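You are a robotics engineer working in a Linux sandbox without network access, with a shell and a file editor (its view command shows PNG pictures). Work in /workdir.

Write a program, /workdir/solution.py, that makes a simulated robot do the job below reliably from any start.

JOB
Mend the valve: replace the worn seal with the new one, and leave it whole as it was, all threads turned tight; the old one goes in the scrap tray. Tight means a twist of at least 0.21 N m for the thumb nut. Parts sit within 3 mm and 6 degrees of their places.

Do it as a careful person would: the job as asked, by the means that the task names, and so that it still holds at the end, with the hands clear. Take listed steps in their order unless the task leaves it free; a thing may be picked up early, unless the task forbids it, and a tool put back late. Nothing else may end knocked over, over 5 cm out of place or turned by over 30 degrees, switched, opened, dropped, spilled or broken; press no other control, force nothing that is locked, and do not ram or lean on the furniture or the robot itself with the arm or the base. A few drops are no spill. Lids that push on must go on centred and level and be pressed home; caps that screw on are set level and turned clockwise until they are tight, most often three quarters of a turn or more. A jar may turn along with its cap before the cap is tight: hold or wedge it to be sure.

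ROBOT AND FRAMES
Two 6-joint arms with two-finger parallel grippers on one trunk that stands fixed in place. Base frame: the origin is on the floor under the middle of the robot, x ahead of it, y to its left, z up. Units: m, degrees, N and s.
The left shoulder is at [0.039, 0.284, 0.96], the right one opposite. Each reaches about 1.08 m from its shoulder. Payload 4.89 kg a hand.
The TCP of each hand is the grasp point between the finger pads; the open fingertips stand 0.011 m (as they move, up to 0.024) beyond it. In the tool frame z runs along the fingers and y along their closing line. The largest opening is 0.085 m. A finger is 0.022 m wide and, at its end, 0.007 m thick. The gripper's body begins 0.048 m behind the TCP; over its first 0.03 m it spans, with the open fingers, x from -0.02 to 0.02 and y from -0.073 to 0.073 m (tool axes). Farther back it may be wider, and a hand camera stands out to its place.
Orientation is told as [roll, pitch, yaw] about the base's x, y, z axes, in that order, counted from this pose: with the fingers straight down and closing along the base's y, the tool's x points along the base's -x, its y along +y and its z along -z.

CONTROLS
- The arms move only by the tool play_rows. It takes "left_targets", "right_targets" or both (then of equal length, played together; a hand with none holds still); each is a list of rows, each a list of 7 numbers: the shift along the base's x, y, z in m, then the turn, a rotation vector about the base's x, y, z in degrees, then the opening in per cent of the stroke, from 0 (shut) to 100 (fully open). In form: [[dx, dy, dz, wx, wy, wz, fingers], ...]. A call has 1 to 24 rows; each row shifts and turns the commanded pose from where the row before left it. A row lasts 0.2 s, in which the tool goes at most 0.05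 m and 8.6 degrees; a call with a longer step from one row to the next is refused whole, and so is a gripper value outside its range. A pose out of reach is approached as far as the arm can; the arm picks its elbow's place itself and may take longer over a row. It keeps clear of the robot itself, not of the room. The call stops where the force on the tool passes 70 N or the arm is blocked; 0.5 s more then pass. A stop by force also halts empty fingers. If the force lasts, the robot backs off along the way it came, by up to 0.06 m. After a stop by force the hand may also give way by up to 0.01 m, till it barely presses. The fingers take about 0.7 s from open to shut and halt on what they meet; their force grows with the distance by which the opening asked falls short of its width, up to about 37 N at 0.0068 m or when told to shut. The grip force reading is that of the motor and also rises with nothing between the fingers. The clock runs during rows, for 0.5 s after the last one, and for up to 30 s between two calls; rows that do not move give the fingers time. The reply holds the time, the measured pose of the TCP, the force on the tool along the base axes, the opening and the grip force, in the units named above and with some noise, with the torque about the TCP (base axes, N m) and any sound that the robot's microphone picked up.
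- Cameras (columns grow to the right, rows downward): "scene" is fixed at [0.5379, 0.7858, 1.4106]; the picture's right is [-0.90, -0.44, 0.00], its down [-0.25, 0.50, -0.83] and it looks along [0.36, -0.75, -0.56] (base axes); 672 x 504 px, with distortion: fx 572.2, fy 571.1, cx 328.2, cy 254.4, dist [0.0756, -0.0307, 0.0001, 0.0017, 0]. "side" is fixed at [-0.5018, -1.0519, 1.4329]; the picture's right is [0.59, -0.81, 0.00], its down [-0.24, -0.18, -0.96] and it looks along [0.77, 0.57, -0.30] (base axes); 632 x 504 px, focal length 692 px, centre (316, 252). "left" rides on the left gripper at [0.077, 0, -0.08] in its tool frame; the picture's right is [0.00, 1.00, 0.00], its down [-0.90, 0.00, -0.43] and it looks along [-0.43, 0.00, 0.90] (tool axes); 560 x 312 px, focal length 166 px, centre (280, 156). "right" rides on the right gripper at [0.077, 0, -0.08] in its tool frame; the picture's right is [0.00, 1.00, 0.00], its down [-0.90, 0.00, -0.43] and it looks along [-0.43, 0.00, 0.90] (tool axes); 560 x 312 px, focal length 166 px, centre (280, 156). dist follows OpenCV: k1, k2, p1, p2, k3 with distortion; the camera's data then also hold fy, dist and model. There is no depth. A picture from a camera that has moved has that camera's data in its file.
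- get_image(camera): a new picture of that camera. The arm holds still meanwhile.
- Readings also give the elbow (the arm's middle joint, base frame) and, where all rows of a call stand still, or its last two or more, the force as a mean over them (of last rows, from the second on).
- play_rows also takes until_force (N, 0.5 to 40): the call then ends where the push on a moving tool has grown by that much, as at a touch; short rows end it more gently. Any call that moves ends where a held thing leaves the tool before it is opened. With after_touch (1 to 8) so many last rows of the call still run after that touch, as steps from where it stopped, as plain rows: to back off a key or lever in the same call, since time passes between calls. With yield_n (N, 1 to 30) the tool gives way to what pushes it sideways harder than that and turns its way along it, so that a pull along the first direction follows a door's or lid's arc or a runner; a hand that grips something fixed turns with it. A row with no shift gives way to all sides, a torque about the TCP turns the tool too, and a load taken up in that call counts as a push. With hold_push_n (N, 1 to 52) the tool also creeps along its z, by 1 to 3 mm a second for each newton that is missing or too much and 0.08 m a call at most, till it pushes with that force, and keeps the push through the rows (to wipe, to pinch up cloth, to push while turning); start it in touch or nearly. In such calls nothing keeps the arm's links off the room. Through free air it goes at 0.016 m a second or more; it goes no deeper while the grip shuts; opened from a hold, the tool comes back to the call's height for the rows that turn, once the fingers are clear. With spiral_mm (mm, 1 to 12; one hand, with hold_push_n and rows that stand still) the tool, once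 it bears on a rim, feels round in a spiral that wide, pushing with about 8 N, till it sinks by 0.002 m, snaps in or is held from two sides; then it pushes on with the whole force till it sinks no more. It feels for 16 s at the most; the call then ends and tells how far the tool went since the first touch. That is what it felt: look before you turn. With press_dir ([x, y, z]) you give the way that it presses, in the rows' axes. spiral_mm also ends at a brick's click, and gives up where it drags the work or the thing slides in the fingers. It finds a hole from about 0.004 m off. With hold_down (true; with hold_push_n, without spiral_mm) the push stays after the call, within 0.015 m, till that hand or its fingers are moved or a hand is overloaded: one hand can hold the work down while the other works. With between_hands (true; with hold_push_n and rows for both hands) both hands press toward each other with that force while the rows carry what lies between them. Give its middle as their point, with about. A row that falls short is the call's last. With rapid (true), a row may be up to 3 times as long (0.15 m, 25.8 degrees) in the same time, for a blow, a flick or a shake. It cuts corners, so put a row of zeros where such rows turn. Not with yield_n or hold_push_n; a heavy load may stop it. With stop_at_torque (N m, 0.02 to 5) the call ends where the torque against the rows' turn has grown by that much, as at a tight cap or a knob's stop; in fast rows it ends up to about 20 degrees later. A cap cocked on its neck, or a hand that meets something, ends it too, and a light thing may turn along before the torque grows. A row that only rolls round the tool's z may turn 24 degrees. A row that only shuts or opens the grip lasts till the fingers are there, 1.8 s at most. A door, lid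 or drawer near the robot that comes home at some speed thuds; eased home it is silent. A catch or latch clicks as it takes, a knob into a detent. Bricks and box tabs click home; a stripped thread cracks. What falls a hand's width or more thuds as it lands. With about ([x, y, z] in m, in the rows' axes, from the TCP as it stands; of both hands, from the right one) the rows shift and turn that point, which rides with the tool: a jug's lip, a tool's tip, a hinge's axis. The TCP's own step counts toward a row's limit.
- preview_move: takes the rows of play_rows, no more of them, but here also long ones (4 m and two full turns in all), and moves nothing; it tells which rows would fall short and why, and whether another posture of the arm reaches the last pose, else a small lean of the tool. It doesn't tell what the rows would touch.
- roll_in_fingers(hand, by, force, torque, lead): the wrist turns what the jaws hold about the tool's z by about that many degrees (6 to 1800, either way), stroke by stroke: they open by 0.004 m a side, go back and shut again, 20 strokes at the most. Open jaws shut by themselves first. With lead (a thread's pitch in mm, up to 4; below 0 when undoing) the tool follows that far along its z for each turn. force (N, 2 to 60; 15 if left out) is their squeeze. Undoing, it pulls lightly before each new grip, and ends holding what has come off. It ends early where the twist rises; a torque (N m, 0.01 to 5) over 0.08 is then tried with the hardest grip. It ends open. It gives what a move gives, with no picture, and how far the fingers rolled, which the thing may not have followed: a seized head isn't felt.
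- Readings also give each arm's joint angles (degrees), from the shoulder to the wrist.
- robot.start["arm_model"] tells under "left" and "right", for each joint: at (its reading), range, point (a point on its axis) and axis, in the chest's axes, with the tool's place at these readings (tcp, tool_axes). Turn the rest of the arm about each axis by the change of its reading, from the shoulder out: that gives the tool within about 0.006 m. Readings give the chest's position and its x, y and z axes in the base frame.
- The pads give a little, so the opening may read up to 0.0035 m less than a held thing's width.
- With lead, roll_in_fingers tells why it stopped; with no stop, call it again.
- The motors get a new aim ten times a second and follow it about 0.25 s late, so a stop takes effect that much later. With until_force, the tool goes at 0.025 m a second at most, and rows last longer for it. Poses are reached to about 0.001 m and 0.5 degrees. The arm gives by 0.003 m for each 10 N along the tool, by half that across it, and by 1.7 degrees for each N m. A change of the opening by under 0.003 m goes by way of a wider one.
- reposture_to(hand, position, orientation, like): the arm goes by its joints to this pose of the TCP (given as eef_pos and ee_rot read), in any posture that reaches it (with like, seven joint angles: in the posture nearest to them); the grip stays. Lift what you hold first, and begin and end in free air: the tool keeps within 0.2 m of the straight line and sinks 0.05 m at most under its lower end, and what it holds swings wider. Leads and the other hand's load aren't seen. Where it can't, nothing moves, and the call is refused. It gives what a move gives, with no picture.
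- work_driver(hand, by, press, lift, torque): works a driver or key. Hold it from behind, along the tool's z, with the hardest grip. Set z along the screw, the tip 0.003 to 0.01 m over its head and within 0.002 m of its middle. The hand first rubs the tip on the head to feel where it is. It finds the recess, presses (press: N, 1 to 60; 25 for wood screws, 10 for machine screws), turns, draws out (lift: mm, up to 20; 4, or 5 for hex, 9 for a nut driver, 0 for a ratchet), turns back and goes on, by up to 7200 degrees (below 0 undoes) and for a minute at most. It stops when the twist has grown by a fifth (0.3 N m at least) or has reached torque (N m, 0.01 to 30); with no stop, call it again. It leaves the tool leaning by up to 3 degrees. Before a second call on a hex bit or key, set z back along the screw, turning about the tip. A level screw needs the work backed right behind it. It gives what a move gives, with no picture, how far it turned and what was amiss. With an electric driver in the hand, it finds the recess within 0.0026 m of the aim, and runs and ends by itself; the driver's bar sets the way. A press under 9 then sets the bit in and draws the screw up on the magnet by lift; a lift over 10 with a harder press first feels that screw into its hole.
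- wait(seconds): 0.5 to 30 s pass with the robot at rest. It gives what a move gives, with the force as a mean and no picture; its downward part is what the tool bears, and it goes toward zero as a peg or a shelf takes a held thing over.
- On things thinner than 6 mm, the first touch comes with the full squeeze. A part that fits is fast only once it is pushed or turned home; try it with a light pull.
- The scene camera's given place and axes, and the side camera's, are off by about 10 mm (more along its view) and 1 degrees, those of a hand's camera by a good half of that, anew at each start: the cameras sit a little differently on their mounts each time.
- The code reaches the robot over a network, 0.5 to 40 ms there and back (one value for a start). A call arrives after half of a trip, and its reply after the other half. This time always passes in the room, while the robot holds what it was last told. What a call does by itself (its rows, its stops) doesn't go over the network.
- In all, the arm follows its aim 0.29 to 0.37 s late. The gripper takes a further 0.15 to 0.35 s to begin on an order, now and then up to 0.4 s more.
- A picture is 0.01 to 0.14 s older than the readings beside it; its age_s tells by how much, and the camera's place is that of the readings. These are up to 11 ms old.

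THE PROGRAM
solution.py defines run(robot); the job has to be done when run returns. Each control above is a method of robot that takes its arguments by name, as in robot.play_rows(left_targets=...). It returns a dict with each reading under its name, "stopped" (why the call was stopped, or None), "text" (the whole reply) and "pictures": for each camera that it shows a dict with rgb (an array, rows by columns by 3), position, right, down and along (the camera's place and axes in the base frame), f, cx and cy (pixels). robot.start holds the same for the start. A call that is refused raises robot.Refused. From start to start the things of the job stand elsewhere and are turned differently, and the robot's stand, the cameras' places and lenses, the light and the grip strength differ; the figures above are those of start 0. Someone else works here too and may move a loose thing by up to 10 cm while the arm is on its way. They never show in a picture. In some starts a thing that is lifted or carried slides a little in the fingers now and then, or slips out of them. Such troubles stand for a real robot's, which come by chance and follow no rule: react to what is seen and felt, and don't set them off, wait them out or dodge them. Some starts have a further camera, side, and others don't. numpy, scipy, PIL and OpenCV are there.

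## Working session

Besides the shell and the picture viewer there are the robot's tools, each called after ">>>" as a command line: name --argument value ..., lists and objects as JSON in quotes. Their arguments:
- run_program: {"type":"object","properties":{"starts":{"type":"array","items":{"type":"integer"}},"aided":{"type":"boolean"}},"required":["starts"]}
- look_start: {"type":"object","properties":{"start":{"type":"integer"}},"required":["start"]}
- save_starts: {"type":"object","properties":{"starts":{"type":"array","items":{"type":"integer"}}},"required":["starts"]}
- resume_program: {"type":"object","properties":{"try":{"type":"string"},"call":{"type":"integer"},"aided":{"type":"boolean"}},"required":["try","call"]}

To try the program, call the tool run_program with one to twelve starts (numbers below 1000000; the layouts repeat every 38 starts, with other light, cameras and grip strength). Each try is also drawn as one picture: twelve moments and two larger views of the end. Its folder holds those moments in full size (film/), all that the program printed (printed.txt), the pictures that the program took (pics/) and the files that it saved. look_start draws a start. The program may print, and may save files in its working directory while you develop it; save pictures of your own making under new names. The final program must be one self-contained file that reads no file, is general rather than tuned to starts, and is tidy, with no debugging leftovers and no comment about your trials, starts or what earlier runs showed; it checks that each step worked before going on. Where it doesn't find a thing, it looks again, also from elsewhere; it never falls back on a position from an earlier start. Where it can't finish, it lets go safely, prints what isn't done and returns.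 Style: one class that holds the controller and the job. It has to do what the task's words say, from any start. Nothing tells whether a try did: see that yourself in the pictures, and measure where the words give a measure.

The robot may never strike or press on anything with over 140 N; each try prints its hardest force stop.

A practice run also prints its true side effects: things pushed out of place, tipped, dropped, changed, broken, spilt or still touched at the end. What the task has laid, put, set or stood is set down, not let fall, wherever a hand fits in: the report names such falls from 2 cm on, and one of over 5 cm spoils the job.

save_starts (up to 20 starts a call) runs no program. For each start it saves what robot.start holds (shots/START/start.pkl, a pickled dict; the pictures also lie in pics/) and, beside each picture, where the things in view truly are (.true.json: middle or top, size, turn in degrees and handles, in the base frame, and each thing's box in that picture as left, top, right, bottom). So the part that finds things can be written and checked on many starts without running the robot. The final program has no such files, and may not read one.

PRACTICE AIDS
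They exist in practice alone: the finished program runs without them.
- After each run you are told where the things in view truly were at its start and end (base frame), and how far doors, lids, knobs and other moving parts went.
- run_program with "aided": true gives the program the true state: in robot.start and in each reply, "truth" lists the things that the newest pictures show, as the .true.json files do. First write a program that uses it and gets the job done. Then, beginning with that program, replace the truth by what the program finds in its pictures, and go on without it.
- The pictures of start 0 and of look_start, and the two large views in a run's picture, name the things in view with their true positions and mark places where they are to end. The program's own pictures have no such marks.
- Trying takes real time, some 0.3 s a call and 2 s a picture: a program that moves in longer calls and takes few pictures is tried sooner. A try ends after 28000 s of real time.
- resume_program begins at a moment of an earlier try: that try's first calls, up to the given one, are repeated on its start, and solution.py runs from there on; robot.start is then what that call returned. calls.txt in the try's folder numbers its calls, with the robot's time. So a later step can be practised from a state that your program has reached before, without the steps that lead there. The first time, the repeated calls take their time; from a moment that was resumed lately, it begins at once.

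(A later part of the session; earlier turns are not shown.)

```bash
cd /workdir; wc dev/control.py; sed -n 1,480p dev/control.py
```

```text
  758  4562 39858 dev/control.py


# ---------------------------------------------------------------- the job

STROKE = 0.085                  # the gripper's full opening
OUTWARD = {'left': 1, 'right': -1}
SHOULDER = {side: pose(0.039, 0.284 * sign) for side, sign in OUTWARD.items()}      # in the base frame
REST = {side: pose(0.5, 0.45 * sign, 1.15) for side, sign in OUTWARD.items()}       # likewise
WORKPLACE = pose(0.7, 0, 0.85)                                                      # likewise: the middle of the search
TRIES = 6

HOVER = 0.075                   # the hand looks at a part from this far behind its grip
CRUISE = 0.11                   # the empty hand travels at this height
AISLE = 0.05                    # and on the near side of this x, clear of the instruction card
GATE = 0.21                     # beyond this y, a hand that is low over the table is clear of the valve
GAPE = 0.02                     # the fingers open this much wider than the part
TILTS = (0, 15, 25, 35, 45, -20, -35, -55)
CALIBRATION_VIEWS = [pose(z=0.2), pose(z=0.125, yaw=80), pose(0.06, z=0.12), pose(z=0.125, yaw=-80),
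                     pose(z=0.13, pitch=-28), pose(z=0.14, roll=25), pose(z=0.14, roll=-25)]

ON_SHAFT = 0.028                # below this height the cover is guided by the rotor's shaft
NUDGES = [pose(yaw=yaw) for yaw in (0, 1.2, -1.2, 2.4, -2.4)] + [pose(*shift) for shift in 0.0012 * np.vstack([np.eye(2), -np.eye(2)])]

PITCH = 0.001                   # of the studs' thread
THREAD = 0.0062                 # a nut rises this far before it is free
SWING = 280                     # the wrist's turn in one stroke
TIGHT, TIGHT_ENOUGH = 0.31, 0.25    # N m: the twist aimed at, and the least accepted when the fingers slip first
NUT_GRIP = NUT['lies'][0]['grips'][0]

# home: the part's place in the valve; entry: how far above it the part first meets another;
# parking: where it best waits on the table, as x and the distance sideways.
ITEMS = {
    'handle': dict(part=HANDLE, home=pose(z=0.0333, pitch=-2), entry=0.019, parking=(0.06, 0.28)),
    'left nut': dict(part=NUT, home=pose(y=STUD_OFFSET, z=0.009), entry=0.014, parking=(0.1, 0.2)),
    'right nut': dict(part=NUT, home=pose(y=-STUD_OFFSET, z=0.009), entry=0.014, parking=(0.1, 0.2)),
    'cover': dict(part=COVER, home=pose(), entry=0.052, parking=(0, 0.5)),
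    'rotor': dict(part=ROTOR, home=pose(z=-0.023), entry=0.023, parking=(0, 0.32)),
    'worn seal': dict(part=WORN_SEAL, home=pose(z=-0.028), entry=0.028, parking=(0.04, 0.3)),
    'new seal': dict(part=NEW_SEAL, home=pose(z=-0.028), entry=0.028, parking=(0, 0.3))}


class ValveMender:
    """Moves the arms, looks through their cameras and does the job. A step that fails raises RuntimeError."""

    def __init__(self, robot):
        self.robot = robot
        self.reading = robot.start
        self.side = 'left'                                      # the hand at work
        self.fingers = {side: STROKE for side in OUTWARD}       # the openings last asked for
        self.valve = {side: WORKPLACE for side in OUTWARD}      # the valve in the base frame, as each hand measures it
        self.mount = {side: inv(self.hand(side)) @ self.local(camera_of(robot.start['pictures'][side])) for side in OUTWARD}
        self.tray = None
        # place: where it was last known to be; sure: whether it should still lie so; tipped: whether the fingers
        # have felt that it is not upright; held: its pose in the hand.
        self.items = {name: dict(item, name=name, place=None, sure=True, tipped=False, held=None) for name, item in ITEMS.items()}

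    # ------------------------------------------------------------ arms

    def local(self, frame):
        """A pose in the base frame, told in the valve's."""
        return inv(self.valve[self.side]) @ frame

    def hand(self, side=None):
        side = side or self.side
        roll, pitch, yaw = self.reading[side + '_ee_rot']
        return self.local(pose(*self.reading[side + '_eef_pos'], yaw, pitch, roll))

    def opening(self):
        return self.reading[self.side + '_opening']

    def torque(self):
        """The twist that resists a clockwise turn of the hand."""
        return self.reading[self.side + '_torque'][2]

    def bearing(self, frame):
        """The direction from the shoulder to a pose, which is the middle of the wrist's range of yaw there."""
        x, y = (frame - self.local(SHOULDER[self.side]))[:2, 3]
        return np.degrees(np.arctan2(y, x))

    def wrist(self, frame):
        """How far the hand, in a pose, is turned from the middle of its range."""
        return wrap(yaw_of(frame) - self.bearing(frame))

    def rows(self, steps):
        axes, percent = self.valve[self.side][:3, :3], 100 * self.fingers[self.side] / STROKE
        return [[*map(float, [*axes @ step[:3], *axes @ step[3:], percent])] for step in steps]

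    def play(self, steps, **options):
        """Play steps made of a shift and a rotation vector; returns why they were stopped, if they were."""
        for first in range(0, len(steps), 24):
            self.reading = self.robot.play_rows(**{self.side + '_targets': self.rows(steps[first:first + 24])}, **options)
            if self.reading['stopped']:
                break
        return self.reading['stopped']

    def way(self, start, end, step=0.04, turn=7.5):
        """Steps along the straight line between two poses, with the wrist turning the way that it can."""
        yaws = [self.bearing(frame) + self.wrist(frame) for frame in (start, end)]
        leans = Rotation.from_matrix([(pose(yaw=-yaw) @ frame)[:3, :3] for yaw, frame in zip(yaws, (start, end))])
        lean = (leans[1] * leans[0].inv()).as_rotvec(degrees=True)
        shift, swing = end[:3, 3] - start[:3, 3], yaws[1] - yaws[0]
        count = int(max(norm(shift) / step, (norm(lean) + abs(swing)) / turn)) + 1
        turns = [Rotation.from_euler('z', yaws[0] + swing * share, degrees=True)
                 * Rotation.from_rotvec(lean * share, degrees=True) * leans[0] for share in np.linspace(0, 1, count + 1)]
        return [[*shift / count, *(after * before.inv()).as_rotvec(degrees=True)] for before, after in zip(turns, turns[1:])]

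    def feel(self, target, force, step=0.003):
        """Go slowly toward a pose; tells whether the hand met something on the way."""
        return bool(self.play(self.way(self.hand(), target, step), until_force=force))

    def move(self, target, step=0.04):
        stopped = self.play(self.way(self.hand(), target, step))
        if stopped:
            raise RuntimeError(f'the {self.side} hand was stopped ({stopped})')
        self.check_hold()

    def settle(self, target):
        """Go to a pose, and correct what the arm leaves over."""
        for _ in range(3):
            if np.abs(self.hand() - target)[:3, 3].max() < 0.0007 and angle_between(self.hand(), target) < 0.9:
                return
            self.move(target)
        if distance(self.hand(), target) > 0.003:
            raise RuntimeError(f'the {self.side} hand does not get to its place')

    def travel(self, target, height=CRUISE):
        """Go up to a height, along the aisle, and down to a pose."""
        here = self.hand()
        if sideways(here, target) > 0.04 or angle_between(here, target) > 20:
            in_aisle = abs(here - target)[1, 3] > 0.1
            for end, near in zip((here, here, target, target), (False, in_aisle, in_aisle, False)):
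                corner = end.copy()
                corner[0, 3], corner[2, 3] = min(end[0, 3], AISLE) if near else end[0, 3], max(end[2, 3], height)
                if distance(self.hand(), corner) > 0.004 or angle_between(self.hand(), corner) > 10:
                    self.move(corner)
        if distance(self.hand(), target) > 0.002 or angle_between(self.hand(), target) > 1:
            self.move(target)

    def gape(self, opening):
        if self.fingers[self.side] != opening:
            self.fingers[self.side] = opening
            self.play([np.zeros(6)])

    def holds(self):
        """Whether the shut fingers have something between them; slack fingers are given time to close."""
        if self.reading[self.side + '_grasp_force'] < 15:
            self.play([np.zeros(6)] * 3)
        return self.opening() > 0.004

    def check_hold(self):
        for item in self.items.values():
            if item['held'] is not None and not self.holds():
                raise RuntimeError(f"the {item['name']} has slipped out of the fingers")

    def reaches(self, target):
        """Whether the hand gets to a pose, coming along its fingers, with some reach to spare."""
        angle = np.radians(self.bearing(target))
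        behind = pose(0.012 * np.cos(angle), 0.012 * np.sin(angle)) @ target @ pose(z=0.1)
        steps = self.way(self.hand(), behind, 0.5, 30) + [[*-0.1 * target[:3, 2], 0, 0, 0]]
        text = self.robot.preview_move(**{self.side + '_targets': self.rows(steps)})['text']
        return 'fall short' not in text

    def withdraw(self):
        """Take the hand at work up and out of the way."""
        rest = self.local(REST[self.side])
        if distance(self.hand(), rest) > 0.02:
            self.travel(rest)

    def use(self, side):
        if side != self.side:
            self.withdraw()
            self.side = side

    # ------------------------------------------------------------ seeing

    def look(self):
        picture = self.robot.get_image(camera=self.side)['pictures'][self.side]
        return make_view(picture, self.hand() @ self.mount[self.side], self.hand(), self.opening())

    def look_from(self, viewpoint):
        self.travel(viewpoint)
        self.gape(STROKE)
        return self.look()

    @staticmethod
    def valve_in(view, around, yaws, least):
        """The closed valve's pose as one view shows it near a pose, or None."""
        found = [candidate for rise in np.arange(-0.06, 0.061, 0.015)
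                 for candidate in candidates([view], CLOSED_VALVE, around[:3, 3], 0.1, around[2, 3] + rise, 1)]
        found.sort(key=lambda candidate: -candidate[0])
        fits = [fit([view], CLOSED_VALVE, place @ pose(yaw=yaw), (0.01, 0.01, 0.015, 0, 0, 6))
                for _, place in found[:4] for yaw in yaws]
        place, _, support = max(fits, key=lambda result: result[2], default=(None, None, 0))
        return place if support > least else None

    def find_valve(self):
        """Find the valve's blue cover in all cameras at once, then look at it from straight above."""
        views = []
        for name, picture in self.robot.start['pictures'].items():
            camera = self.local(camera_of(picture))
            if name != 'side':
                views.append(make_view(picture, camera, camera @ inv(self.mount[name]) if name in OUTWARD else None, STROKE))
        self.use('right')
        for viewpoint in (None, pose(-0.05, -0.25, 0.4), pose(-0.05, 0.1, 0.4)):
            if viewpoint is not None:
                views.append(self.look_from(viewpoint))
            found = [candidate for height in np.arange(-0.25, 0.2, 0.02)
                     for candidate in candidates(views, CLOSED_VALVE, (0, 0), 0.4, height, 1)]
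            if found:
                rough = max(found, key=lambda candidate: candidate[0])[1]
                self.move(raised(rough, 0.24))
                views.append(self.look())
                valve = self.valve_in(views[-1], rough, range(-80, 81, 10), 0.62)
                if valve is not None:
                    self.valve = {side: WORKPLACE @ valve for side in OUTWARD}
                    return
        raise RuntimeError('the valve is not to be seen')

    def calibrate(self, side):
        """Measure the valve's pose and the way a hand's camera really sits, from several sides and slants."""
        self.use(side)
        views, sightings = [], []
        for viewpoint in CALIBRATION_VIEWS:
            view = self.look_from(viewpoint)
            seen = self.valve_in(view, pose(), [0], 0.55)
            if seen is not None:
                views.append(view)
                sightings.append(seen[:3, 3])
        if len(views) < len(CALIBRATION_VIEWS) - 2:
            raise RuntimeError(f'the {side} camera does not show the valve clearly')
        equations = np.vstack([np.hstack([np.eye(3), -view['camera'][:3, :3]]) for view in views])
        centre, offset = np.split(np.linalg.lstsq(equations, np.concatenate(sightings), rcond=None)[0], 2)
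        for view in views:
            view['camera'] = view['camera'] @ pose(*offset)
        valve, error, support = fit(views, CLOSED_VALVE, pose(*centre), (0.01, 0.01, 0.01, 0, 0, 5),
                                    mount_spread=(0.01, 0.01, 0.01, 1, 1, 1))
        if support < 0.58 or norm(offset) > 0.04:
            raise RuntimeError(f'the views of the {side} camera disagree')
        self.valve[side], self.mount[side] = self.valve[side] @ valve, self.mount[side] @ pose(*offset) @ error

    def calibrate_both(self):
        for side in (self.side, other(self.side)):
            self.calibrate(side)
        if distance(*self.valve.values()) > 0.004:
            raise RuntimeError('the two hands disagree about the place of the valve')

    def survey(self):
        """Look over the table on each side for the scrap tray and the new seal, and share the parts out between the hands."""
        seal = self.items['new seal']
        for x, y, z in ((0.03, 0.33, 0.2), (-0.03, 0.45, 0.15), (0.03, 0.2, 0.15), (-0.05, 0.33, 0.3)):
            for side in (self.side, other(self.side)):
                if self.tray is None or seal['place'] is None:
                    self.use(side)
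                    view = self.look_from(pose(x, y * OUTWARD[side], z))
                    if self.tray is None:
                        self.tray = next(iter(recognise([view], TRAY, guesses_on_table(view, TRAY, 0.35), least=0.55)), None)
                    if seal['place'] is None:
                        seal['place'] = next(iter(recognise([view], NEW_SEAL, guesses_on_table(view, NEW_SEAL, 0.3), least=0.55)), None)
        if self.tray is None or seal['place'] is None:
            raise RuntimeError('the scrap tray or the new seal is not to be seen')
        for item in self.items.values():
            if item is not seal:
                item['place'] = item['home']
            beside = item['home'] if item['part'] is NUT else seal['place'] if item['name'] in ('new seal', 'handle') else self.tray
            item['side'] = 'left' if beside[1, 3] > 0 else 'right'

    def find_tray(self):
        """Look at the tray anew from the aisle."""
        y = self.tray[1, 3]
        for viewpoint in (pose(AISLE, y, 0.15), pose(AISLE, y - 0.08, 0.2), pose(AISLE, y + 0.08, 0.25)):
            view = self.look_from(viewpoint)
            found = recognise([view], TRAY, [self.tray] + guesses_on_table(view, TRAY, 0.35), least=0.55)
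            if found:
                self.tray = found[0]
                return
        raise RuntimeError('the scrap tray is not to be seen')

    @staticmethod
    def note(item, views, place):
        """Note an item's place; where it stands at home or on the table, its height and lean are known."""
        part = item['part']
        for support in (item['home'], raised(lie_of(part, place)['rest'], TABLE)):
            standing = pose(yaw=yaw_of(place @ inv(support))) @ support
            standing[:2, 3] = place[:2, 3]
            if distance(standing, place) < (0.0015 if part is NUT else 0.0035) and angle_between(standing, place) < 4:
                place = fit(views, part, standing, (0.002, 0.002, 0, 0, 0, 2), frame=level(standing), reaches=(3, 2, 1.5))[0]
                break
        item['place'], item['sure'] = place, True

    def sightings(self, item, views, starts, least):
        """The poses that the views bear out for an item, leaving out those of its twin."""
        part = item['part']
        twins = [middle(part, twin['place']) for twin in self.others(item) if twin['part'] is part and twin['sure']]
        return [place for place in recognise(views, part, starts, LOOSE, least)
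                if all(distance(middle(part, place), twin) > 0.02 for twin in twins) and not (item['tipped'] and upright(part, place))]

    def inspect(self, item, rough):
        """Look closely, from two sides, at what may be the item; tells whether it is."""
        part, views, (x, y, z) = item['part'], [], rough[:3, 3]
        beyond = max(x - AISLE, 0)
        height = max(0.11, 1.4 * beyond)
        facing = pose(x - beyond, y, z + height, pitch=-np.degrees(np.arctan2(beyond, height)))
        for sign in (1, -1):
            viewpoint = facing @ pose(y=-0.02 * sign, yaw=35 * sign)
            while viewpoint[2, 3] < CRUISE and not self.clear(item, raised(viewpoint, -0.02), STROKE):
                viewpoint = raised(viewpoint, 0.02)
            views.append(self.look_from(viewpoint))
        feet = [TABLE, *(LEDGES if sideways(rough, pose()) < 0.15 else ())]
        found = self.sightings(item, views, [rough] + guesses(views, part, (x, y), 0.05, feet, 3), 0.5 if part is HANDLE else 0.56)
        if found:
            self.note(item, views, found[0])
        return bool(found)

    def search(self, item):
        """Look for an item from above its last known place, then from higher up and from other places."""
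        part, last = item['part'], item['place']
        x, y = min(last[0, 3], AISLE), last[1, 3]
        viewpoints = [(x, y, 0.12), (x - 0.06, y, 0.2), (x, y + 0.12, 0.14), (x, y - 0.12, 0.14), (-0.15, y, 0.14)]
        viewpoints += [(0.03, OUTWARD[self.side] * across, 0.2) for across in (-0.2, 0.0, 0.2, 0.4)]
        for viewpoint in viewpoints:
            view = self.look_from(pose(*viewpoint))
            starts = guesses_on_table(view, part, 0.25) + guesses([view], part, (0, 0), 0.13, LEDGES, 12 if part is NUT else 5)
            found = self.sightings(item, [view], starts, 0.5)
            for _ in range(2):
                if found:
                    if self.inspect(item, found[0]):
                        return
                    found = [place for place in found if sideways(place, found[0]) > 0.04]
        item['side'] = other(self.side)
        raise RuntimeError(f"the {item['name']} is not to be seen")

    def find(self, item):
        """See where an item is now."""
        place, found = item['place'], []
        if item['sure']:
            if sideways(self.hand(), place) > 0.1:
                self.travel(pose(min(place[0, 3], AISLE), place[1, 3], 0.12))
            view = self.look()
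            found = recognise([view], item['part'], [place])
        if found:
            self.note(item, [view], found[0])
        else:
            self.search(item)
        return item['place']

    def measure_hold(self, item):
        """See how the item sits in the fingers now. Mostly it sinks or twists a little, so that is tried first."""
        self.check_hold()
        view, part, hand = self.look(), item['part'], self.hand()
        pads, round_hub = hand @ pose(z=-0.016), part['period'] in (60, 180)
        yaws = (0, 5, -5, 10, -10) if round_hub else (0,)
        usual = [pose(0, 0, z, yaw) for z in (0, -0.005) for yaw in yaws]
        rare = [pose(x, 0, z, 0, pitch) for x in (-0.005, 0, 0.005) for z in (0, -0.006) for pitch in range(-30, 31, 15)]
        best, needed = None, 0.45
        for slides, along, tilt, margin in ((usual, 0.0005, 1, 0), (rare, 0.003, 4, 0.08)):
            needed += margin * (best is not None)
            for slide in slides:
                place, _, support = fit([view], part, pads @ slide @ inv(pads) @ hand @ item['held'],
                                        (along, 0.0007, 0.003, 0.7, tilt, 4 if round_hub else 0.3), frame=pads)
                if support > needed and colour_share(view, part, place) > 0.3:
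                    best, needed = place, support + 0.01
            if needed > 0.65:
                break
        if best is None:
            raise RuntimeError(f"the {item['name']} is not seen in the fingers")
        item['held'] = inv(hand) @ best

    # ------------------------------------------------------------ planning

    def others(self, item):
        return [thing for thing in self.items.values() if thing is not item and thing['place'] is not None]

    def parking(self, item):
        """A free spot on the table, on the side of the hand at work."""
        part, sign = item['part'], OUTWARD[self.side]
        taken = cKDTree(np.vstack([outline(TRAY, self.tray)] + [outline(thing['part'], thing['place']) for thing in self.others(item)])[:, :2])
        wish = pose(item['parking'][0], sign * item['parking'][1], TABLE)
        depth = part['edges'][:, 0]
        spots = [pose(x, sign * y, TABLE) for x in np.arange(-0.06, 0.11, 0.02) for y in np.arange(0.2, 0.53, 0.02)
                 if x + depth.min() > -0.11 and x + depth.max() < 0.13]
        return min(spots, key=lambda spot: distance(spot, wish) + 20 * max(0, 0.033 - taken.query(outline(part, spot)[:, :2])[0].min()))

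    def clear(self, item, hand, opening):
        """Whether the hand, in a pose, keeps off the table, the valve, the card and the other parts."""
        points = apply(hand, hand_outline(opening))
        return ((points[:, 2] > relief(*points[:, :2].T) - 0.0008).all()
                and (hand @ pose(z=0.24))[0, 3] < max(hand[0, 3], AISLE) + 0.04
                and not any(covers(thing['part'], apply(inv(thing['place']), points)) for thing in self.others(item)))

    def plan(self, item, goal):
        """Choose how to grip an item and where to take it: its pose in the hand, its width, and that place.

        The place is the goal if that can be done, else one on the table where the item lies better than now.
        """
        part, place, spot = item['part'], item['place'], self.parking(item)
        way, yaws, options, known = lie_of(part, place), range(-150, 181, 30), [], {}
        for index, (grip, width) in enumerate(way['grips']):
            ends = [(0, goal)] if upright(part, place) and index == 0 else []
            ends += [(1000, stood(part, pose(yaw=yaw) @ righting @ inv(grip), spot)) for righting in part['rightings']
                     if (righting @ inv(grip))[2, 2] > way['rest'][2, 2] + 0.3 for yaw in yaws]
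            ends += [(2000 + 3 * abs(yaw), spot @ pose(yaw=yaw) @ way['rest']) for yaw in yaws]
            for tilt in TILTS:
                held = holding(grip, width, tilt)
                for cost, end in ends:
                    hands = [frame @ inv(held) for frame in (place, end)]
                    if all(lean_of(hand) < 66 and abs(self.wrist(hand)) < 155 for hand in hands):
                        cost += abs(tilt - 5) + sum(0.04 * lean_of(hand) ** 2 + 0.3 * abs(self.wrist(hand)) for hand in hands)
                        options.append((cost, held, width, end, hands))

        def within_reach(hand):
            key = hand.round(4).tobytes()
            if key not in known:
                known[key] = self.reaches(hand)
            return known[key]

        for _, held, width, end, (grasp, arrival) in sorted(options, key=lambda option: option[0]):
            if (self.clear(item, arrival, width + 0.005) and self.clear(item, grasp, width)
                    and all(self.clear(item, grasp @ pose(z=back), width + GAPE) for back in (0, HOVER / 2, HOVER))
                    and within_reach(grasp) and within_reach(arrival)):
                return held, width, end
        item['side'] = other(self.side)
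        raise RuntimeError(f"the {self.side} hand does not get at the {item['name']}")

    # ------------------------------------------------------------ handling

    def approach(self, item, goal):
        """Come to just over an item, following it if it has been moved; returns the plan for it."""
        for _ in range(TRIES):
            place = item['place'] = squared(item['part'], item['place'])
            held, width, end = self.plan(item, goal)
            hover = place @ inv(held) @ pose(z=HOVER)
            self.gape(width + GAPE)
            self.travel(hover)
            seen = self.find(item)
            if distance(seen, place) < 0.01 and angle_between(squared(item['part'], seen), place) < 8:
                item['place'] = squared(item['part'], seen)
                self.gape(width + GAPE)
                self.travel(hover)
                return held, width, end
        raise RuntimeError(f"the {item['name']} does not stay in its place")

    def descend(self, item, grasp):
        """Bring the open fingers down round an item."""
        if self.feel(grasp @ pose(z=0.028), 8, 0.005) or self.feel(grasp, 6, 0.005) and distance(self.hand(), grasp) > 0.003:
            raise RuntimeError(f"something is in the way of the {item['name']}")

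    def close_on(self, item, width):
        self.gape(0)
        if abs(self.opening() - width) > 0.004:
            self.gape(width + GAPE)
            raise RuntimeError(f"the fingers did not close on the {item['name']}")

    def pick(self, item, goal):
        """Take an item up; returns the place that it can be taken to."""
        held, width, end = self.approach(item, goal)
        part, place = item['part'], item['place']
        grasp, at_home = place @ inv(held), sideways(place, item['home']) < 0.008 and distance(place, item['home']) < 0.03
        if at_home and part is NUT:
            self.unscrew(item)
            return end
        self.descend(item, grasp)
        self.settle(grasp)
        self.close_on(item, width)
        item['tipped'] = part is HANDLE and not at_home and 0.023 < self.opening() < 0.0268     # its hub is wider than high
        if item['tipped']:
            self.gape(width + GAPE)
            self.back_off()
            item['sure'] = False
            raise RuntimeError('the handle lies on its side')
        item['held'] = held
        lifted = raised(grasp, item['entry'] + 0.005 if at_home else 0.012)
        if self.feel(lifted, 20, 0.005) or distance(self.hand(), lifted) > 0.005:
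            item['held'], item['sure'] = None, False
            raise RuntimeError(f"the {item['name']} did not come away with the hand")
        return end

    def carry(self, item, goal):
        """Take the held item to a pose, no higher than it has to be over the valve and over the table."""
        part, to_hand = item['part'], inv(item['held'])
        stops = [self.hand() @ item['held'], goal]
```

```bash
cd /workdir; sed -n 476,760p dev/control.py
```

```text
    def carry(self, item, goal):
        """Take the held item to a pose, no higher than it has to be over the valve and over the table."""
        part, to_hand = item['part'], inv(item['held'])
        stops = [self.hand() @ item['held'], goal]
        points = np.vstack([outline(thing['part'], thing['place']) for thing in self.others(item)])
        off_path = cKDTree(np.linspace(stops[0][:2, 3], goal[:2, 3], 30)).query(points[:, :2])[0]
        low = points[norm(points[:, :2], axis=1) > 0.11, 2].max(initial=TABLE + 0.025) + 0.018
        high = points[off_path < part['radius'] + 0.05, 2].max(initial=STUD_TOP) + 0.018
        turning_over = stops[0][2, :3] @ goal[2, :3] < 0.9
        beside = [stop[1, 3] for stop in stops if abs(stop[1, 3]) > GATE]
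        if len(beside) == 1 and not turning_over:
            stops.insert(1, stood(part, goal, pose(0, np.sign(beside[0]) * GATE, low)))
        for start, end in zip(stops, stops[1:]):
            over_valve = min(abs(start[1, 3]), abs(end[1, 3])) < GATE - 0.001 or start[1, 3] * end[1, 3] < 0
            hang = max((stop @ to_hand)[2, 3] - lowest(part, stop) for stop in (start, end))
            self.travel(end @ to_hand, (high if over_valve or turning_over else low) + hang)

    def release(self, item):
        """Let go and draw the hand back; low over the table the fingers can only open a little."""
        hand = self.hand()
        item['sure'] = upright(item['part'], item['place']) and lean_of(hand @ item['held']) < 15
        item['place'], item['held'] = hand @ item['held'], None
        self.gape(self.opening() + (0.005 if lean_of(hand) > 48 else GAPE))
        self.back_off()

    def back_off(self):
        self.play([[*self.hand()[:3, 2] * step, 0, 0, 0] for step in (0.004, 0.007, 0.01, 0.014, 0.018, 0.022)])

    def set_down(self, item, goal):
        """Lower the item until it stands on the table or in the tray, and let go."""
        self.carry(item, raised(goal, 0.04))
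        if upright(item['part'], item['place']):
            self.measure_hold(item)
        target = goal @ inv(item['held'])
        if not self.feel(raised(target, 0.012), 4, 0.005) and not self.feel(raised(target, -0.008), 3):
            raise RuntimeError(f"the {item['name']} does not come to stand")
        if (self.hand() - target)[2, 3] > 0.006:
            raise RuntimeError(f"something is in the way of the {item['name']}")
        self.release(item)

    def work_in(self, item, target):
        """Feel for the way in where an item has caught; tells whether it has got to its target."""
        def short():
            self.check_hold()
            return (self.hand() - target)[2, 3]

        def press(force, **options):
            self.play([np.zeros(6)] * 3, hold_push_n=force, press_dir=[0, 0, -1], **options)

        slack = 0.006 if item['part'] is HANDLE else 0.002      # the handle sinks home when let go
        if short() > slack:
            press(4)
        for _ in range(3):
            before = short()
            if before < (ON_SHAFT if item['part'] is COVER else slack):
                break
            press(6, spiral_mm=3)
            if before - short() < 0.001:
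                break
        for nudge in NUDGES if item['part'] is COVER else ():       # a spiral on the shaft would turn the rotor
            if slack < short() < ON_SHAFT:
                self.move(raised(nudge @ target, short() + 0.002))
                self.feel(raised(nudge @ target, -0.004), 4, 0.002)
        return short() < slack and sideways(self.hand(), target) < 0.0055

    def insert(self, item, goal):
        """Lower the item into its place in the valve, and let go."""
        entry = item['entry'] + (item['home'] - goal)[2, 3]
        for _ in range(3):
            self.carry(item, raised(goal, entry + 0.014))
            self.measure_hold(item)
            target = goal @ inv(item['held'])
            aside = np.zeros(2)
            if item['part'] is COVER:       # it has to get onto the rotor's shaft first, wherever that stands
                aside = (self.items['rotor']['place'] - goal)[:2, 3]
            self.settle(pose(*aside, entry + 0.003) @ target)
            for height in np.append(np.arange(entry - 0.002, 0, -0.005), -0.004):
                if self.feel(pose(*aside * (height > ON_SHAFT), height) @ target, 4, 0.002):
                    break
            if self.work_in(item, target):
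                self.release(item)
                return
            self.feel(raised(self.hand(), entry + 0.005 - (self.hand() - target)[2, 3]), 20, 0.005)
        raise RuntimeError(f"the {item['name']} does not go into its place")

    def recover(self):
        """Set down what a failed step has left in the hand, and open the fingers."""
        for item in self.items.values():
            if item['held'] is not None:
                if self.holds():
                    self.carry(item, stood(item['part'], self.hand() @ item['held'], raised(self.parking(item), 0.045)))
                    self.feel(raised(self.hand(), -0.07), 3)
                self.release(item)
                item['sure'] = False
        if self.fingers[self.side] == 0:
            self.gape(self.opening() + GAPE)
            self.back_off()

    def bring(self, item, goal, put, arrived):
        """Move an item to its goal, first laying it better on the table if need be, until it is seen to have arrived."""
        self.use(item['side'])
        if (not item['sure'] or arrived(item['place'])) and arrived(self.find(item)):
            return
        for _ in range(TRIES):
            end = self.pick(item, goal)
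            (put if end is goal else self.set_down)(item, end)
            if arrived(self.find(item)):
                return
            if end is goal:
                break
        raise RuntimeError(f"the {item['name']} is not where it should be")

    # ------------------------------------------------------------ thumb nuts

    def over_nut(self, item, rise, yaw):
        """The hand's pose for gripping a nut that is so far up its stud."""
        return level(raised(item['home'], rise), yaw) @ inv(holding(*NUT_GRIP))

    def wind_up(self, item, rise, way):
        """Turn the open hand back for a new stroke in the given direction, and grip the nut."""
        self.gape(NUT_GRIP[1] + GAPE)
        turn = -way * SWING / 2 - self.wrist(self.hand())
        count = int(abs(turn) / 22) + 1
        self.play([[0, 0, 0, 0, 0, turn / count]] * count)
        self.settle(self.over_nut(item, rise, yaw_of(self.hand())))
        self.close_on(item, NUT_GRIP[1])

    def room(self):
        """How far the hand can still turn clockwise in this stroke."""
        return self.wrist(self.hand()) + SWING / 2

    def turn_nut(self, angle, count, **options):
        """Turn the gripped nut in equal rows, following its thread; anticlockwise counts as positive."""
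        return self.play([[0, 0, PITCH * angle / count / 360, 0, 0, angle / count]] * count, **options)

    def reach_for_nut(self, item):
        """Bring the open fingers round a nut on its stud; returns how far up the nut is."""
        rise = np.clip((item['place'] - item['home'])[2, 3], 0, THREAD)
        grasp = self.over_nut(item, rise, 0)
        self.gape(NUT_GRIP[1] + GAPE)
        self.travel(raised(grasp, HOVER))
        self.descend(item, grasp)
        return rise

    def unscrew(self, item):
        """Undo a nut stroke by stroke until it comes off at a light pull."""
        rise = self.reach_for_nut(item)
        for _ in range(16):
            self.wind_up(item, min(rise, THREAD), 1)
            self.turn_nut(SWING, 14)
            rise += PITCH * SWING / 360
            if rise > THREAD - 0.001:
                before, item['held'] = self.hand(), holding(*NUT_GRIP)
                if not self.feel(raised(before, 0.004), 4, 0.001):
                    self.move(self.over_nut(item, THREAD + 0.004, 0))
                    if not self.feel(raised(self.hand(), 0.016), 6):
                        return
                self.check_hold()
                item['held'] = None
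                self.move(before)
        self.gape(NUT_GRIP[1] + GAPE)
        raise RuntimeError(f"the {item['name']} does not come off")

    def tighten(self, item, rise):
        """Turn the gripped nut on in small steps until it is tight, slips or runs free; returns the twist reached."""
        twists, reached = [], 0
        while reached < TIGHT and len(twists) < (30 if reached > 0.1 else 8):
            if self.room() < (0 if twists else 50):
                self.wind_up(item, rise, -1)
            self.turn_nut(-4, 1)
            twists.append(self.torque())
            reached = max(reached, sum(twists[-3:]) / 3)
        return reached

    def screw_down(self, item):
        """Run a nut down its stud, stroke by stroke, and tighten it; returns the twist reached."""
        rise = self.reach_for_nut(item)
        self.wind_up(item, rise, -1)
        seated, reached = rise < 0.0005, 0
        for _ in range(20):
            if seated:
                reached = self.tighten(item, rise)
                if reached > TIGHT_ENOUGH:
                    break
            if self.room() < 20:
                self.wind_up(item, rise, -1)
            if rise > THREAD - 0.002:
                self.play([[0, 0, -0.0006, 0, 0, 0]])       # a light push starts the thread
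            room = self.room()
            stopped = self.turn_nut(-room, int(room / (20 if rise > 0.0015 else 12)) + 1, stop_at_torque=0.12)
            seated = bool(stopped) or self.torque() > 0.12
            rise = max(rise - PITCH * (room - self.room()) / 360, 0)
        self.turn_nut(1, 1)
        self.gape(NUT_GRIP[1] + GAPE)
        self.back_off()
        return reached

    # ------------------------------------------------------------ steps

    @staticmethod
    def sits(item, place, goal, tolerance):
        return distance(place, goal) < tolerance and angle_between(squared(item['part'], place), goal) < 5.5

    def take_off(self, name):
        item = self.items[name]
        self.use(item['side'])
        self.bring(item, self.parking(item) @ item['part']['lies'][0]['rest'], self.set_down,
                   lambda place: upright(item['part'], place) and place[2, 3] < TABLE + 0.006)

    def scrap(self):
        def in_tray(place):
            return np.abs(inv(self.tray) @ place)[:3, 3].max() < 0.022

        item = self.items['worn seal']
        self.use('left' if self.tray[1, 3] > 0 else 'right')
        self.find_tray()
        self.bring(item, level(self.tray) @ pose(-0.005, 0, 0.004), self.set_down, in_tray)
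        self.find_tray()
        if not in_tray(item['place']):
            raise RuntimeError('the worn seal is not in the tray')

    def put_in(self, name):
        item = self.items[name]
        tolerance = 0.004 if item['part'] is HANDLE else 0.0025
        self.bring(item, item['home'], self.insert, lambda place: self.sits(item, place, item['home'], tolerance))

    def put_on_handle(self):
        """Pinch the rotor's square end, which sets it straight, and put the handle on it."""
        handle, rotor = self.items['handle'], self.items['rotor']
        if handle['sure'] and handle['place'][2, 3] < 0:
            self.use(handle['side'])
            grip, width = ROTOR['lies'][0]['grips'][0]
            grasp = level(rotor['home']) @ inv(holding(grip, width))
            self.gape(width + GAPE)
            self.travel(raised(grasp, HOVER))
            self.descend(rotor, grasp)
            self.gape(0)
            self.gape(width + GAPE)
            self.back_off()
        self.put_in('handle')

    def fasten(self, name):
        item = self.items[name]
        home = item['home']
        self.bring(item, raised(home, THREAD), self.insert,
                   lambda place: sideways(place, home) < 0.003 and self.sits(item, place, raised(home, THREAD / 2), 0.007))
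        self.use('left' if home[1, 3] > 0 else 'right')
        reached = self.screw_down(item)
        item['place'] = home
        if distance(self.find(item), home) > 0.002:
            self.take_off(name)
            raise RuntimeError(f'the {name} did not run down onto the cover')
        if reached < TIGHT_ENOUGH:
            raise RuntimeError(f'the {name} does not get tight')

    def attempt(self, step, *arguments):
        """Do a step, and do it anew when it fails; tells whether it is done."""
        for _ in range(TRIES):
            try:
                self.recover()
                step(*arguments)
                return True
            except (RuntimeError, self.robot.Refused) as trouble:
                print(f'Trouble: {trouble}.')
        return False

    def work(self):
        steps = [('find the valve', self.find_valve), ('calibrate the cameras', self.calibrate_both),
                 ('find the scrap tray and the new seal', self.survey)]
        steps += [(f'take off the {name}', self.take_off, name) for name in ('handle', 'right nut', 'left nut', 'cover', 'rotor')]
        steps += [('put the worn seal in the scrap tray', self.scrap)]
        steps += [(f'put in the {name}', self.put_in, name) for name in ('new seal', 'rotor', 'cover')]
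        steps += [(f'screw down the {name}', self.fasten, name) for name in ('left nut', 'right nut')]
        steps += [('put on the handle', self.put_on_handle)]
        while steps and self.attempt(*steps[0][1:]):
            steps.pop(0)
        self.attempt(self.withdraw)
        print('Not done: ' + '; '.join(step[0] for step in steps) + '.' if steps else 'The valve is mended.')


def run(robot):
    ValveMender(robot).work()
```

```bash
cd /workdir; cat dev/hooks.py; cat dev/drops.py; cat build.sh; cat dev/ev.py
```

```text
# ================= development hooks =================
import pickle, time as _time, traceback
np.set_printoptions(precision=1, suppress=True, linewidth=220)
_LOG = open('log.txt', 'w')
_S = dict(n=0, truth=None, m=None, depth=0)
def _six(T): return np.r_[T[:3, 3] * 1000, Rotation.from_matrix(T[:3, :3]).as_rotvec(degrees=True)]
def _log(*a):
    m = _S['m']
    print('%7.1f' % (m.reading['time'] if m else 0), ' ' * _S['depth'], *a, file=_LOG, flush=True)
_print = print
def print(*a, **k):
    _print(*a, **k)
    if 'file' not in k: _log('PRINT', *a)
_NAMES = {'handle': 'valve handle', 'left nut': 'thumb nut', 'right nut': 'thumb nut', 'cover': 'valve cover', 'rotor': 'valve rotor', 'worn seal': 'worn seal', 'new seal': 'new seal'}
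def _truth(item, place):
    m = _S['m']
    c = [t for t in _S['truth'] or [] if t['name'] == _NAMES[item['name']]]
    if not c: return ''
    t = min(c, key=lambda t: distance(m.local(pose(*t['centre'])), place))
    P = pose(*t['centre'][:2], t['foot_top_z'][0], t['yaw'] + 90)
    if item['name'] == 'handle': P = pose(*t['centre'], t['yaw'] + 90, -t['tilt']) @ pose(.0285, 0, -.013)
    if t['tilt'] > 12: return 'truth centre %s yaw %.0f tilt %s' % (m.local(pose(*t['centre']))[:3, 3] * 1000, t['yaw'] + 90, t['tilt'])
    P = m.local(P)
    return 'truth yaw %.0f tilt %s err %s' % (yaw_of(P), t['tilt'], (place - P)[:3, 3] * 1000)
def _wrap(name, after=None):
    f = getattr(ValveMender, name); static = isinstance(ValveMender.__dict__[name], staticmethod)
    def g(self, *a, **k):
        _S['m'] = self
        tag = name + ' ' + ' '.join(x['name'] if isinstance(x, dict) and 'name' in x else x if isinstance(x, str) else '' for x in a)
        if after is None: _log('>', tag)
        _S['depth'] += 1
        try:
            r = f(*a, **k) if static else f(self, *a, **k)
        finally:
            _S['depth'] -= 1
        if after is not None:
            out = after(self, r, *a, **k)
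            if out: _log(tag, out)
        return r
    setattr(ValveMender, name, g)
def _state(m):
    r, h = m.reading, m.side
    return '%s %s F%s T%s op %.1f/%.0f' % (h[0], _six(m.hand()), r[h + '_force'], r[h + '_torque'], r[h + '_opening'] * 1000, r[h + '_grasp_force'])
def _played(m, r, steps, **k):
    extra = [x[:110] for x in m.reading['text'].split('\n') if not x.startswith(('left_', 'right_', 'chest', 'time', 'stopped')) and 'joints allow' not in x]
    return '%d %s %s %s %s' % (len(steps), k or '', _state(m), 'STOP ' + r[:150] if r else '', extra or '')
def _look(self):
    r = self.robot.get_image(camera=self.side); _S['truth'] = r.get('truth'); picture = r['pictures'][self.side]
    a = (picture, self.hand() @ self.mount[self.side], self.hand(), self.opening())
    _S['n'] += 1
    pickle.dump((dict(picture, rgb=cv2.imencode('.png', picture['rgb'])[1]), *a[1:], _S['truth'], self.valve.get(self.side)), open('v%03d.pkl' % _S['n'], 'wb'))
    _log('LOOK', _S['n'])
    return make_view(*a)
ValveMender.look = _look
_fit, _share, _recognise = fit, colour_share, recognise
def fit(*a, **k):
    r = _fit(*a, **k); _S['fits'] = _S.get('fits', []) + [(round(float(r[2]), 2), -1, r[0])]; return r
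def colour_share(*a):
    r = _share(*a); f = _S['fits'][-1]; _S['fits'][-1] = (f[0], round(float(r), 2) if f[1] < 0 else min(f[1], round(float(r), 2)), f[2]); return r
def _fits(part=None):
    f = sorted(_S.pop('fits', []), key=lambda x: -x[0] + (0 <= x[1] < .5))
    if part is not None:
        best = {}
        for x in f: best.setdefault([w is lie_of(part, x[2]) for w in part['lies']].index(True), x[:2])
        return '%s n%d' % (best, len(f))
    return str([x[:2] for x in f[:4]] + [len(f)])
def recognise(views, part, *a, **k):
    _S.pop('fits', None); t = _time.process_time(); r = _recognise(views, part, *a, **k)
    _log('recognise', part['colour'], _six(r[0]) if r else None, _fits(part), '%.1fs' % (_time.process_time() - t)); return r
for _n in ('take_off', 'scrap', 'put_in', 'fasten', 'survey', 'pick', 'set_down', 'insert', 'unscrew', 'screw_down', 'release', 'search', 'inspect'): _wrap(_n)
_wrap('play', _played)
_wrap('tighten', lambda m, r, *a: 'reached %.2f' % r)
_wrap('reaches', lambda m, r, t: '' if r else 'NO %s' % _six(t))
_wrap('plan', lambda m, r, item, goal: '%s grasp %s end %s hand %s' % ('GOAL' if r[2] is goal else 'OTHER', _six(item['place'] @ inv(r[0])), _six(r[2]), _six(r[2] @ inv(r[0]))))
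_wrap('valve_in', lambda m, r, *a: '%s %s' % (None if r is None else _six(r), _fits()))
_wrap('calibrate', lambda m, r, side: '%s mount %s %s' % (_six(m.valve[m.side]), _six(m.mount[m.side]), _fits()))
_wrap('note', lambda m, r, item, *a: '%s %s %s' % (_six(item['place']), _truth(item, item['place']), 'snap' if _S.pop('fits', None) else 'FREE'))
_wrap('measure_hold', lambda m, r, item: 'held %s %s %s' % (_six(item['held']), _fits(), _truth(item, m.hand() @ item['held'])))
def _job(m): m.work()
def run(robot):
    try:
        m = ValveMender(robot); _S['m'] = m; _job(m); print('time', m.reading['time'], 'pictures', _S['n'])
    except Exception:
        print(traceback.format_exc())


# ================= my own drop tests =================
def _drop(m, name, rng, kind):
    item = m.items[name]; part = item['part']
    m.recover(); m.use(item['side']); sign = OUTWARD[m.side]
    if not item['sure']: m.find(item)
    m.pick(item, m.parking(item) @ part['lies'][0]['rest'])
    now = m.hand() @ item['held']
    if kind == 'near':      # over the valve's edge, as on the way to or from the table
        at = pose(rng.uniform(-.005, .005), sign * rng.uniform(*_SPAN[name]), _HIGH[name]) @ item['home'] @ pose(*-item['home'][:3, 3])
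        at[:3, 3] = rng.uniform(-.005, .005), sign * rng.uniform(*_SPAN[name]), _HIGH[name]
    else:                   # tipped, over the table
        hand = pose(0.0, sign * .3, TABLE + rng.uniform(.075, .11), rng.uniform(-50, 50))
        hand = hand @ (pose(roll=rng.choice([-1, 1]) * rng.uniform(45, 62)) if name == 'handle' else pose(yaw=-sign * -90, pitch=rng.uniform(45, 62)))
        at = hand @ item['held']
    m.travel(at @ inv(item['held']), .075 + (m.hand() - now)[2, 3] + .01)
    item['place'], item['held'], item['sure'] = m.hand() @ item['held'], None, False
    _log('DROP', name, kind, _six(item['place']))
    m.gape(m.opening() + .03); m.back_off()
_SPAN = {'handle': (.02, .16), 'right nut': (.09, .16), 'left nut': (.09, .16), 'cover': (.01, .18), 'rotor': (.01, .16), 'worn seal': (.01, .16), 'new seal': (.01, .16)}
_HIGH = {'handle': .069, 'right nut': .041, 'left nut': .041, 'cover': .069, 'rotor': .041, 'worn seal': .041, 'new seal': .041}
def _try(m, name, rng, kind, step, *a):
    try: _drop(m, name, rng, kind)
    except (RuntimeError, m.robot.Refused) as e: _log('DROP FAILED', e)
    ok = m.attempt(step, *a); _log('RESULT', name, kind, ok); return ok
def _job(m):
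    seed = int(abs(m.robot.start['left_eef_pos'][0]) * 1e4); rng = np.random.default_rng(seed)
    for s in [(m.find_valve,), (m.calibrate_both,), (m.survey,)]: m.attempt(*s)
    V = tuple(np.round(m.valve['right'][:2, 3] / .05).astype(int).tolist()); test = _PLAN.get(V, _PLAN['other']); _log('TEST', V, test)
    def to_stud(name):
        item = m.items[name]; home = item['home']
        m.bring(item, raised(home, THREAD), m.insert, lambda place: sideways(place, home) < 0.003 and m.sits(item, place, raised(home, THREAD / 2), 0.007))
    if test == 'handle':
        for kind in ['tip', 'near', 'tip', 'near', 'near', 'tip', 'near', 'near']:
            if not _try(m, 'handle', rng, kind, m.put_in, 'handle'): return
        return
    for n in ('handle', 'right nut'): m.attempt(m.take_off, n)
    if test == 'nut':
        for kind in ['tip', 'near', 'tip', 'near', 'near', 'tip', 'near', 'near', 'near']:
            if not _try(m, 'right nut', rng, kind, to_stud, 'right nut'): return
        return
    m.attempt(m.take_off, 'left nut')
    for k in range(3):
        if not _try(m, 'cover', rng, 'near', m.put_in, 'cover'): return
    m.attempt(m.take_off, 'cover')
    for k in range(3):
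        if not _try(m, 'rotor', rng, 'near', m.put_in, 'rotor'): return
    m.attempt(m.take_off, 'rotor')
    if not _try(m, 'worn seal', rng, 'near', m.scrap): return
    for k in range(3):
        if not _try(m, 'new seal', rng, 'near', m.put_in, 'new seal'): return
_PLAN = {(15, -1): 'handle', (15, -2): 'big', 'other': 'nut'}
#!/bin/bash
cd /workdir
if [ "$1" = final ]; then cat dev/vision.py dev/control.py > solution.py
elif [ "$1" = test ]; then cat dev/vision.py dev/control.py dev/hooks.py dev/drops.py > solution.py
else cat dev/vision.py dev/control.py dev/hooks.py > solution.py; fi
python -m py_compile solution.py && wc -l solution.py
# events of the v3 logs (runs >= 016), with the true pose in the valve frame
import re
exec(open('/workdir/dev/pv.py').read().split("if __name__")[0])
NAMES = {'handle': 'valve handle', 'left nut': 'thumb nut', 'right nut': 'thumb nut', 'cover': 'valve cover', 'rotor': 'valve rotor', 'worn seal': 'worn seal', 'new seal': 'new seal'}
def parts(): return {'handle':HANDLE,'left nut':NUT,'right nut':NUT,'cover':COVER,'rotor':ROTOR,'worn seal':WORN_SEAL,'new seal':NEW_SEAL}
def T6(s):
    g=np.array(s.split(),float); g[:3]/=1000; return twist(g)
def events(pattern,kind):
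    for f in sorted(glob.glob(f'/workdir/runs/{pattern}/log.txt')):
        n=0
        for l in open(f):
            m=re.search(r'LOOK (\d+)',l)
            if m: n=int(m.group(1))
            m=re.search(kind+r' (handle|left nut|right nut|cover|rotor|worn seal|new seal) +(?:held )?\[(.*?)\](.*)',l)
            if m: yield f.split('/')[-2],n,m.group(1),T6(m.group(2)),m.group(3)
def true_pose(v,name,near):
    c=[t for t in v['truth'] or [] if t['name']==NAMES[name]]
    if not c: return None,None
    L=inv(v['valve']); t=min(c,key=lambda t:distance(L@pose(*t['centre']),near))
    P=pose(*t['centre'][:2],t['foot_top_z'][0],t['yaw']+90)
    if name=='handle': P=pose(*t['centre'],t['yaw']+90,-t['tilt'])@pose(.0285,0,-.013)
    return L@P,t['tilt']
```

```bash
cd /workdir; awk '$1>66 && $1<112' runs/021_start6/log.txt | cut -c1-210 | head -70
```

```text
   68.0   play  9  l [-303.3  352.7  310.1    0.1   -0.1    0.3] F[0.2, -0.8, -0.4] T[0.05, -0.03, -0.02] op 85.4/0  
   68.8   play  1  l [-298.2  351.2  310.5    0.2   -0.    -0.2] F[-0.2, 0.2, -0.4] T[-0.01, -0.01, 0.0] op 85.4/0  
   71.7   play  11  r [  30.4 -329.7  199.1    0.2    0.     0.1] F[0.2, 0.5, -0.7] T[-0.03, -0.01, 0.02] op 85.3/0  
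   71.7   LOOK 17
   71.7   recognise yellow [ 287.2 -329.5 -100.4   -0.2    0.6   -0.4] {0: (0.91, 0.99)} n5 0.1s
   71.7  > take_off handle
   75.0   play  11  r [-299.8 -551.8  310.6    0.4   -0.3    0.1] F[-0.6, 0.4, -0.1] T[-0.02, -0.03, 0.02] op 85.3/0  
   75.8   play  1  r [-299.4 -550.5  309.6   -0.2   -0.1    0.1] F[-0.3, -0.9, -0.2] T[-0.03, -0.04, -0.01] op 85.3/0  
   75.8   > pick handle 
   75.8    plan handle  GOAL grasp [-0.9  0.  59.3  0.  -2.   0. ] end [ 61.4 240.  -98.5   0.   -6.3   0. ] hand [ 58.5 240.  -72.7   0.   -6.3   0. ]
   77.4    play  1  l [-298.3  351.2  310.5    0.2   -0.1   -0.2] F[0.6, 0.1, -0.1] T[0.0, -0.02, -0.02] op 48.2/0  
   80.7    play  13  l [ -0.9  -0.1 133.    0.3  -1.8  -0.1] F[0.1, -0.1, -0.6] T[-0.01, 0.01, 0.03] op 48.2/0  
   81.6    play  1  l [ -3.   -0.4 134.2  -0.5  -2.2  -0.1] F[-0.5, -0.3, 0.0] T[0.02, 0.0, 0.0] op 48.2/0  
   81.6    LOOK 18
   81.6    recognise grey [-1.1 -0.2 35.  -0.1 -2.  -0.1] {0: (0.73, 1.0)} n1 0.0s
   81.6    note handle   [-0.7 -0.3 33.3 -0.  -2.  -0.2] truth yaw -0 tilt 2 err [-1.5 -0.3 -1.1] snap
   84.3    play  10 {'until_force': 8} l [-3.2 -0.6 87.3  0.2 -1.9 -0.1] F[-0.5, -0.8, 0.0] T[-0.03, 0.0, 0.0] op 48.2/0  
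   86.2    play  6 {'until_force': 6} l [-2.7 -0.7 59.1  0.2 -1.8 -0.1] F[-0.4, -0.3, 0.4] T[0.0, -0.01, -0.02] op 48.2/0  
   87.1    play  1  l [-1.6  0.  59.  -0.  -2.3 -0.1] F[-1.2, -0.5, -0.4] T[0.02, -0.02, -0.03] op 48.2/0  
   88.6    play  1  l [-1.6  0.  59.1 -0.  -2.3 -0.1] F[0.0, 0.0, 1.1] T[0.04, 0.01, -0.03] op 28.0/41  
   90.3    play  5 {'until_force': 20} l [-1.5 -0.6 83.1 -0.3 -1.8 -0.1] F[0.2, 0.8, -0.7] T[0.0, -0.03, -0.02] op 28.0/41  
   90.3   > set_down handle 
   91.2    play  1  l [-1.7 -0.8 96.2 -0.3 -1.8 -0.1] F[0.1, 0.0, 0.9] T[0.01, -0.01, 0.0] op 28.0/41  
   93.1    play  6  l [ -5.6 209.9  97.6  -0.   -6.3  -0.3] F[0.2, 0.1, -0.5] T[-0.02, -0.03, 0.01] op 28.0/41  
   94.8    play  4  l [ -2.4 208.  -32.    0.   -6.3   0.2] F[-0.5, -0.9, 0.0] T[-0.01, -0.06, -0.01] op 28.0/41  
   95.9    play  2  l [ 60.5 239.9 -28.2   0.1  -6.3  -0.3] F[0.0, 0.5, -0.5] T[0.02, 0.03, 0.03] op 28.0/41  
   96.8    play  1  l [ 59.3 240.3 -33.3   0.1  -6.3   0.2] F[-0.2, -0.6, -0.6] T[0.02, -0.01, -0.04] op 28.0/41  
   96.8     LOOK 19
   96.8    measure_hold handle held [  0.5  -0.  -23.5   0.1   0.5   0.1] [(0.75, 0.96), (0.61, -1), 2] truth yaw -0 tilt 6 err [-1.7  0.4  0.9]
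   98.4    play  6 {'until_force': 4} l [ 58.3 242.  -48.7  -0.1  -6.8   0.2] F[-0.4, -0.3, 2.2] T[0.01, 0.04, -0.01] op 0.1/30 STOP stopped in row 5 (left hand): the force on the tool changed by as much as was
   98.4  PRINT Trouble: something is in the way of the handle.
   98.4  > release handle
   99.7   play  1  l [ 58.3 242.  -48.4   0.   -6.8   0.2] F[0.4, 0.2, 1.2] T[-0.02, -0.04, -0.01] op 20.1/0  
  101.6   play  6  l [ 48.3 242.5  25.7  -0.1  -6.8   0.2] F[-0.1, -0.3, 0.3] T[-0.01, 0.0, -0.01] op 20.1/0  
  101.6  > take_off handle
  101.6   > search handle
  103.0    play  3  l [ 49.2 241.9 120.9   0.    0.   -0.1] F[0.2, 1.2, -0.4] T[-0.01, 0.01, -0.01] op 20.1/0  
  104.7    play  1  l [ 49.2 241.8 120.9   0.    0.1  -0.1] F[0.3, -0.4, -1.1] T[0.01, -0.01, 0.01] op 84.7/0  
  104.7    LOOK 20
  104.7    recognise grey [ 51.9 252.4 -97.8  -0.3  -3.5   1.7] {0: (0.74, 0.98), 3: (0.68, 0.98), 1: (0.66, 0.94), 2: (0.6, 0.92)} n160 2.5s
  104.7    > inspect handle 
  109.8     play  5  l [ 51.6 231.5 109.9  -0.3  -1.   35. ] F[-0.1, -0.3, 0.5] T[0.02, -0.03, 0.04] op 84.7/0  
  111.1     play  3  l [ 51.5 229.6  13.2  -0.4  -0.9  35. ] F[-1.1, -0.6, -0.1] T[-0.01, -0.03, -0.01] op 84.7/0  
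  111.1     LOOK 21
```

```bash
cd /workdir; ./build.sh; cat dev/exp1.py; cat dev/pv.py
```

```text
1378 solution.py


# ================= calibration, stem squaring and two hands close together =================
def _tr(m, name):
    m.look(); t = [t for t in _S['truth'] if t['name'] == name]
    return (t[0]['yaw'], t[0]['centre']) if t else None
def _job(m):
    for s in [(m.find_valve,), (m.calibrate_both,), (m.survey,), (m.take_off, 'handle')]:
        if not m.attempt(*s): return
    rotor = m.items['rotor']; grip, width = ROTOR['lies'][0]['grips'][0]
    grasp = level(rotor['home']) @ inv(holding(grip, width))
    m.gape(width + GAPE); m.travel(raised(grasp, HOVER)); m.descend(rotor, grasp)
    for a in (8, 15, 25, 38):
        m.gape(0); m.move(pose(yaw=a) @ grasp); t = m.torque(); m.gape(width + GAPE); m.move(grasp)
        before = _tr(m, 'valve rotor'); m.gape(0); op = m.opening(); m.gape(width + GAPE)
        _log('SQUARE', a, t, before, op, _tr(m, 'valve rotor'))
    m.back_off(); m.withdraw()
    for lean, yl, yr, gap in ((50, 0, 90, .01), (64, 0, 90, 0), (64, 0, 180, .03), (64, 90, -90, .03), (64, -90, 90, .03), (75, 0, 90, 0)):
        for side, yaw in (('left', yl), ('right', yr)):
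            m.side = side; m.gape(.045)
            hand = pose(.02, 0, .18) @ pose(roll=-OUTWARD[side] * lean) @ pose(0, 0, .018 + gap, yaw * .85)
            ok = m.reaches(hand)
            try:
                m.travel(hand @ pose(z=HOVER), .2); stop = m.feel(hand, 6, .005)
            except Exception as e: stop = str(e)
            _log('MEET', lean, side, yaw, ok, stop, 'off %.1f mm %.1f deg' % (1000 * distance(m.hand(), hand), angle_between(m.hand(), hand)), m.reading[side + '_joint angles'])
        for side in OUTWARD:
            m.side = side; m.back_off(); m.withdraw()
import sys,pickle
sys.path.insert(0,'/workdir/dev')
exec(open('/workdir/dev/vt.py').read())
def load(run,n):
    p,cam,hand,op,truth,valve=pickle.load(open(f'/workdir/runs/{run}/v{n:03d}.pkl','rb'))
    p=dict(p,rgb=cv2.imdecode(p['rgb'],1))
    v=make_view(p,cam,hand,op); v.update(rgb=p['rgb'],truth=truth,valve=valve,opening=op)
    return v
def show(items,cols=2,sc=1.6,g=.75,out='/workdir/v1.png'):
    ims=[]
    for run,n in items:
        im=cv2.resize(((load(run,n)['rgb']/255.)**g*255).astype('uint8'),None,fx=sc,fy=sc,interpolation=cv2.INTER_CUBIC)
        cv2.putText(im,f'{run} {n}',(4,14),0,0.5,(0,255,0),1); ims.append(im)
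    sheet(ims,cols,(ims[0].shape[1],ims[0].shape[0]),out)
if __name__=='__main__':
    run=sys.argv[1]; show([(run,int(n)) for n in sys.argv[2:]])
```

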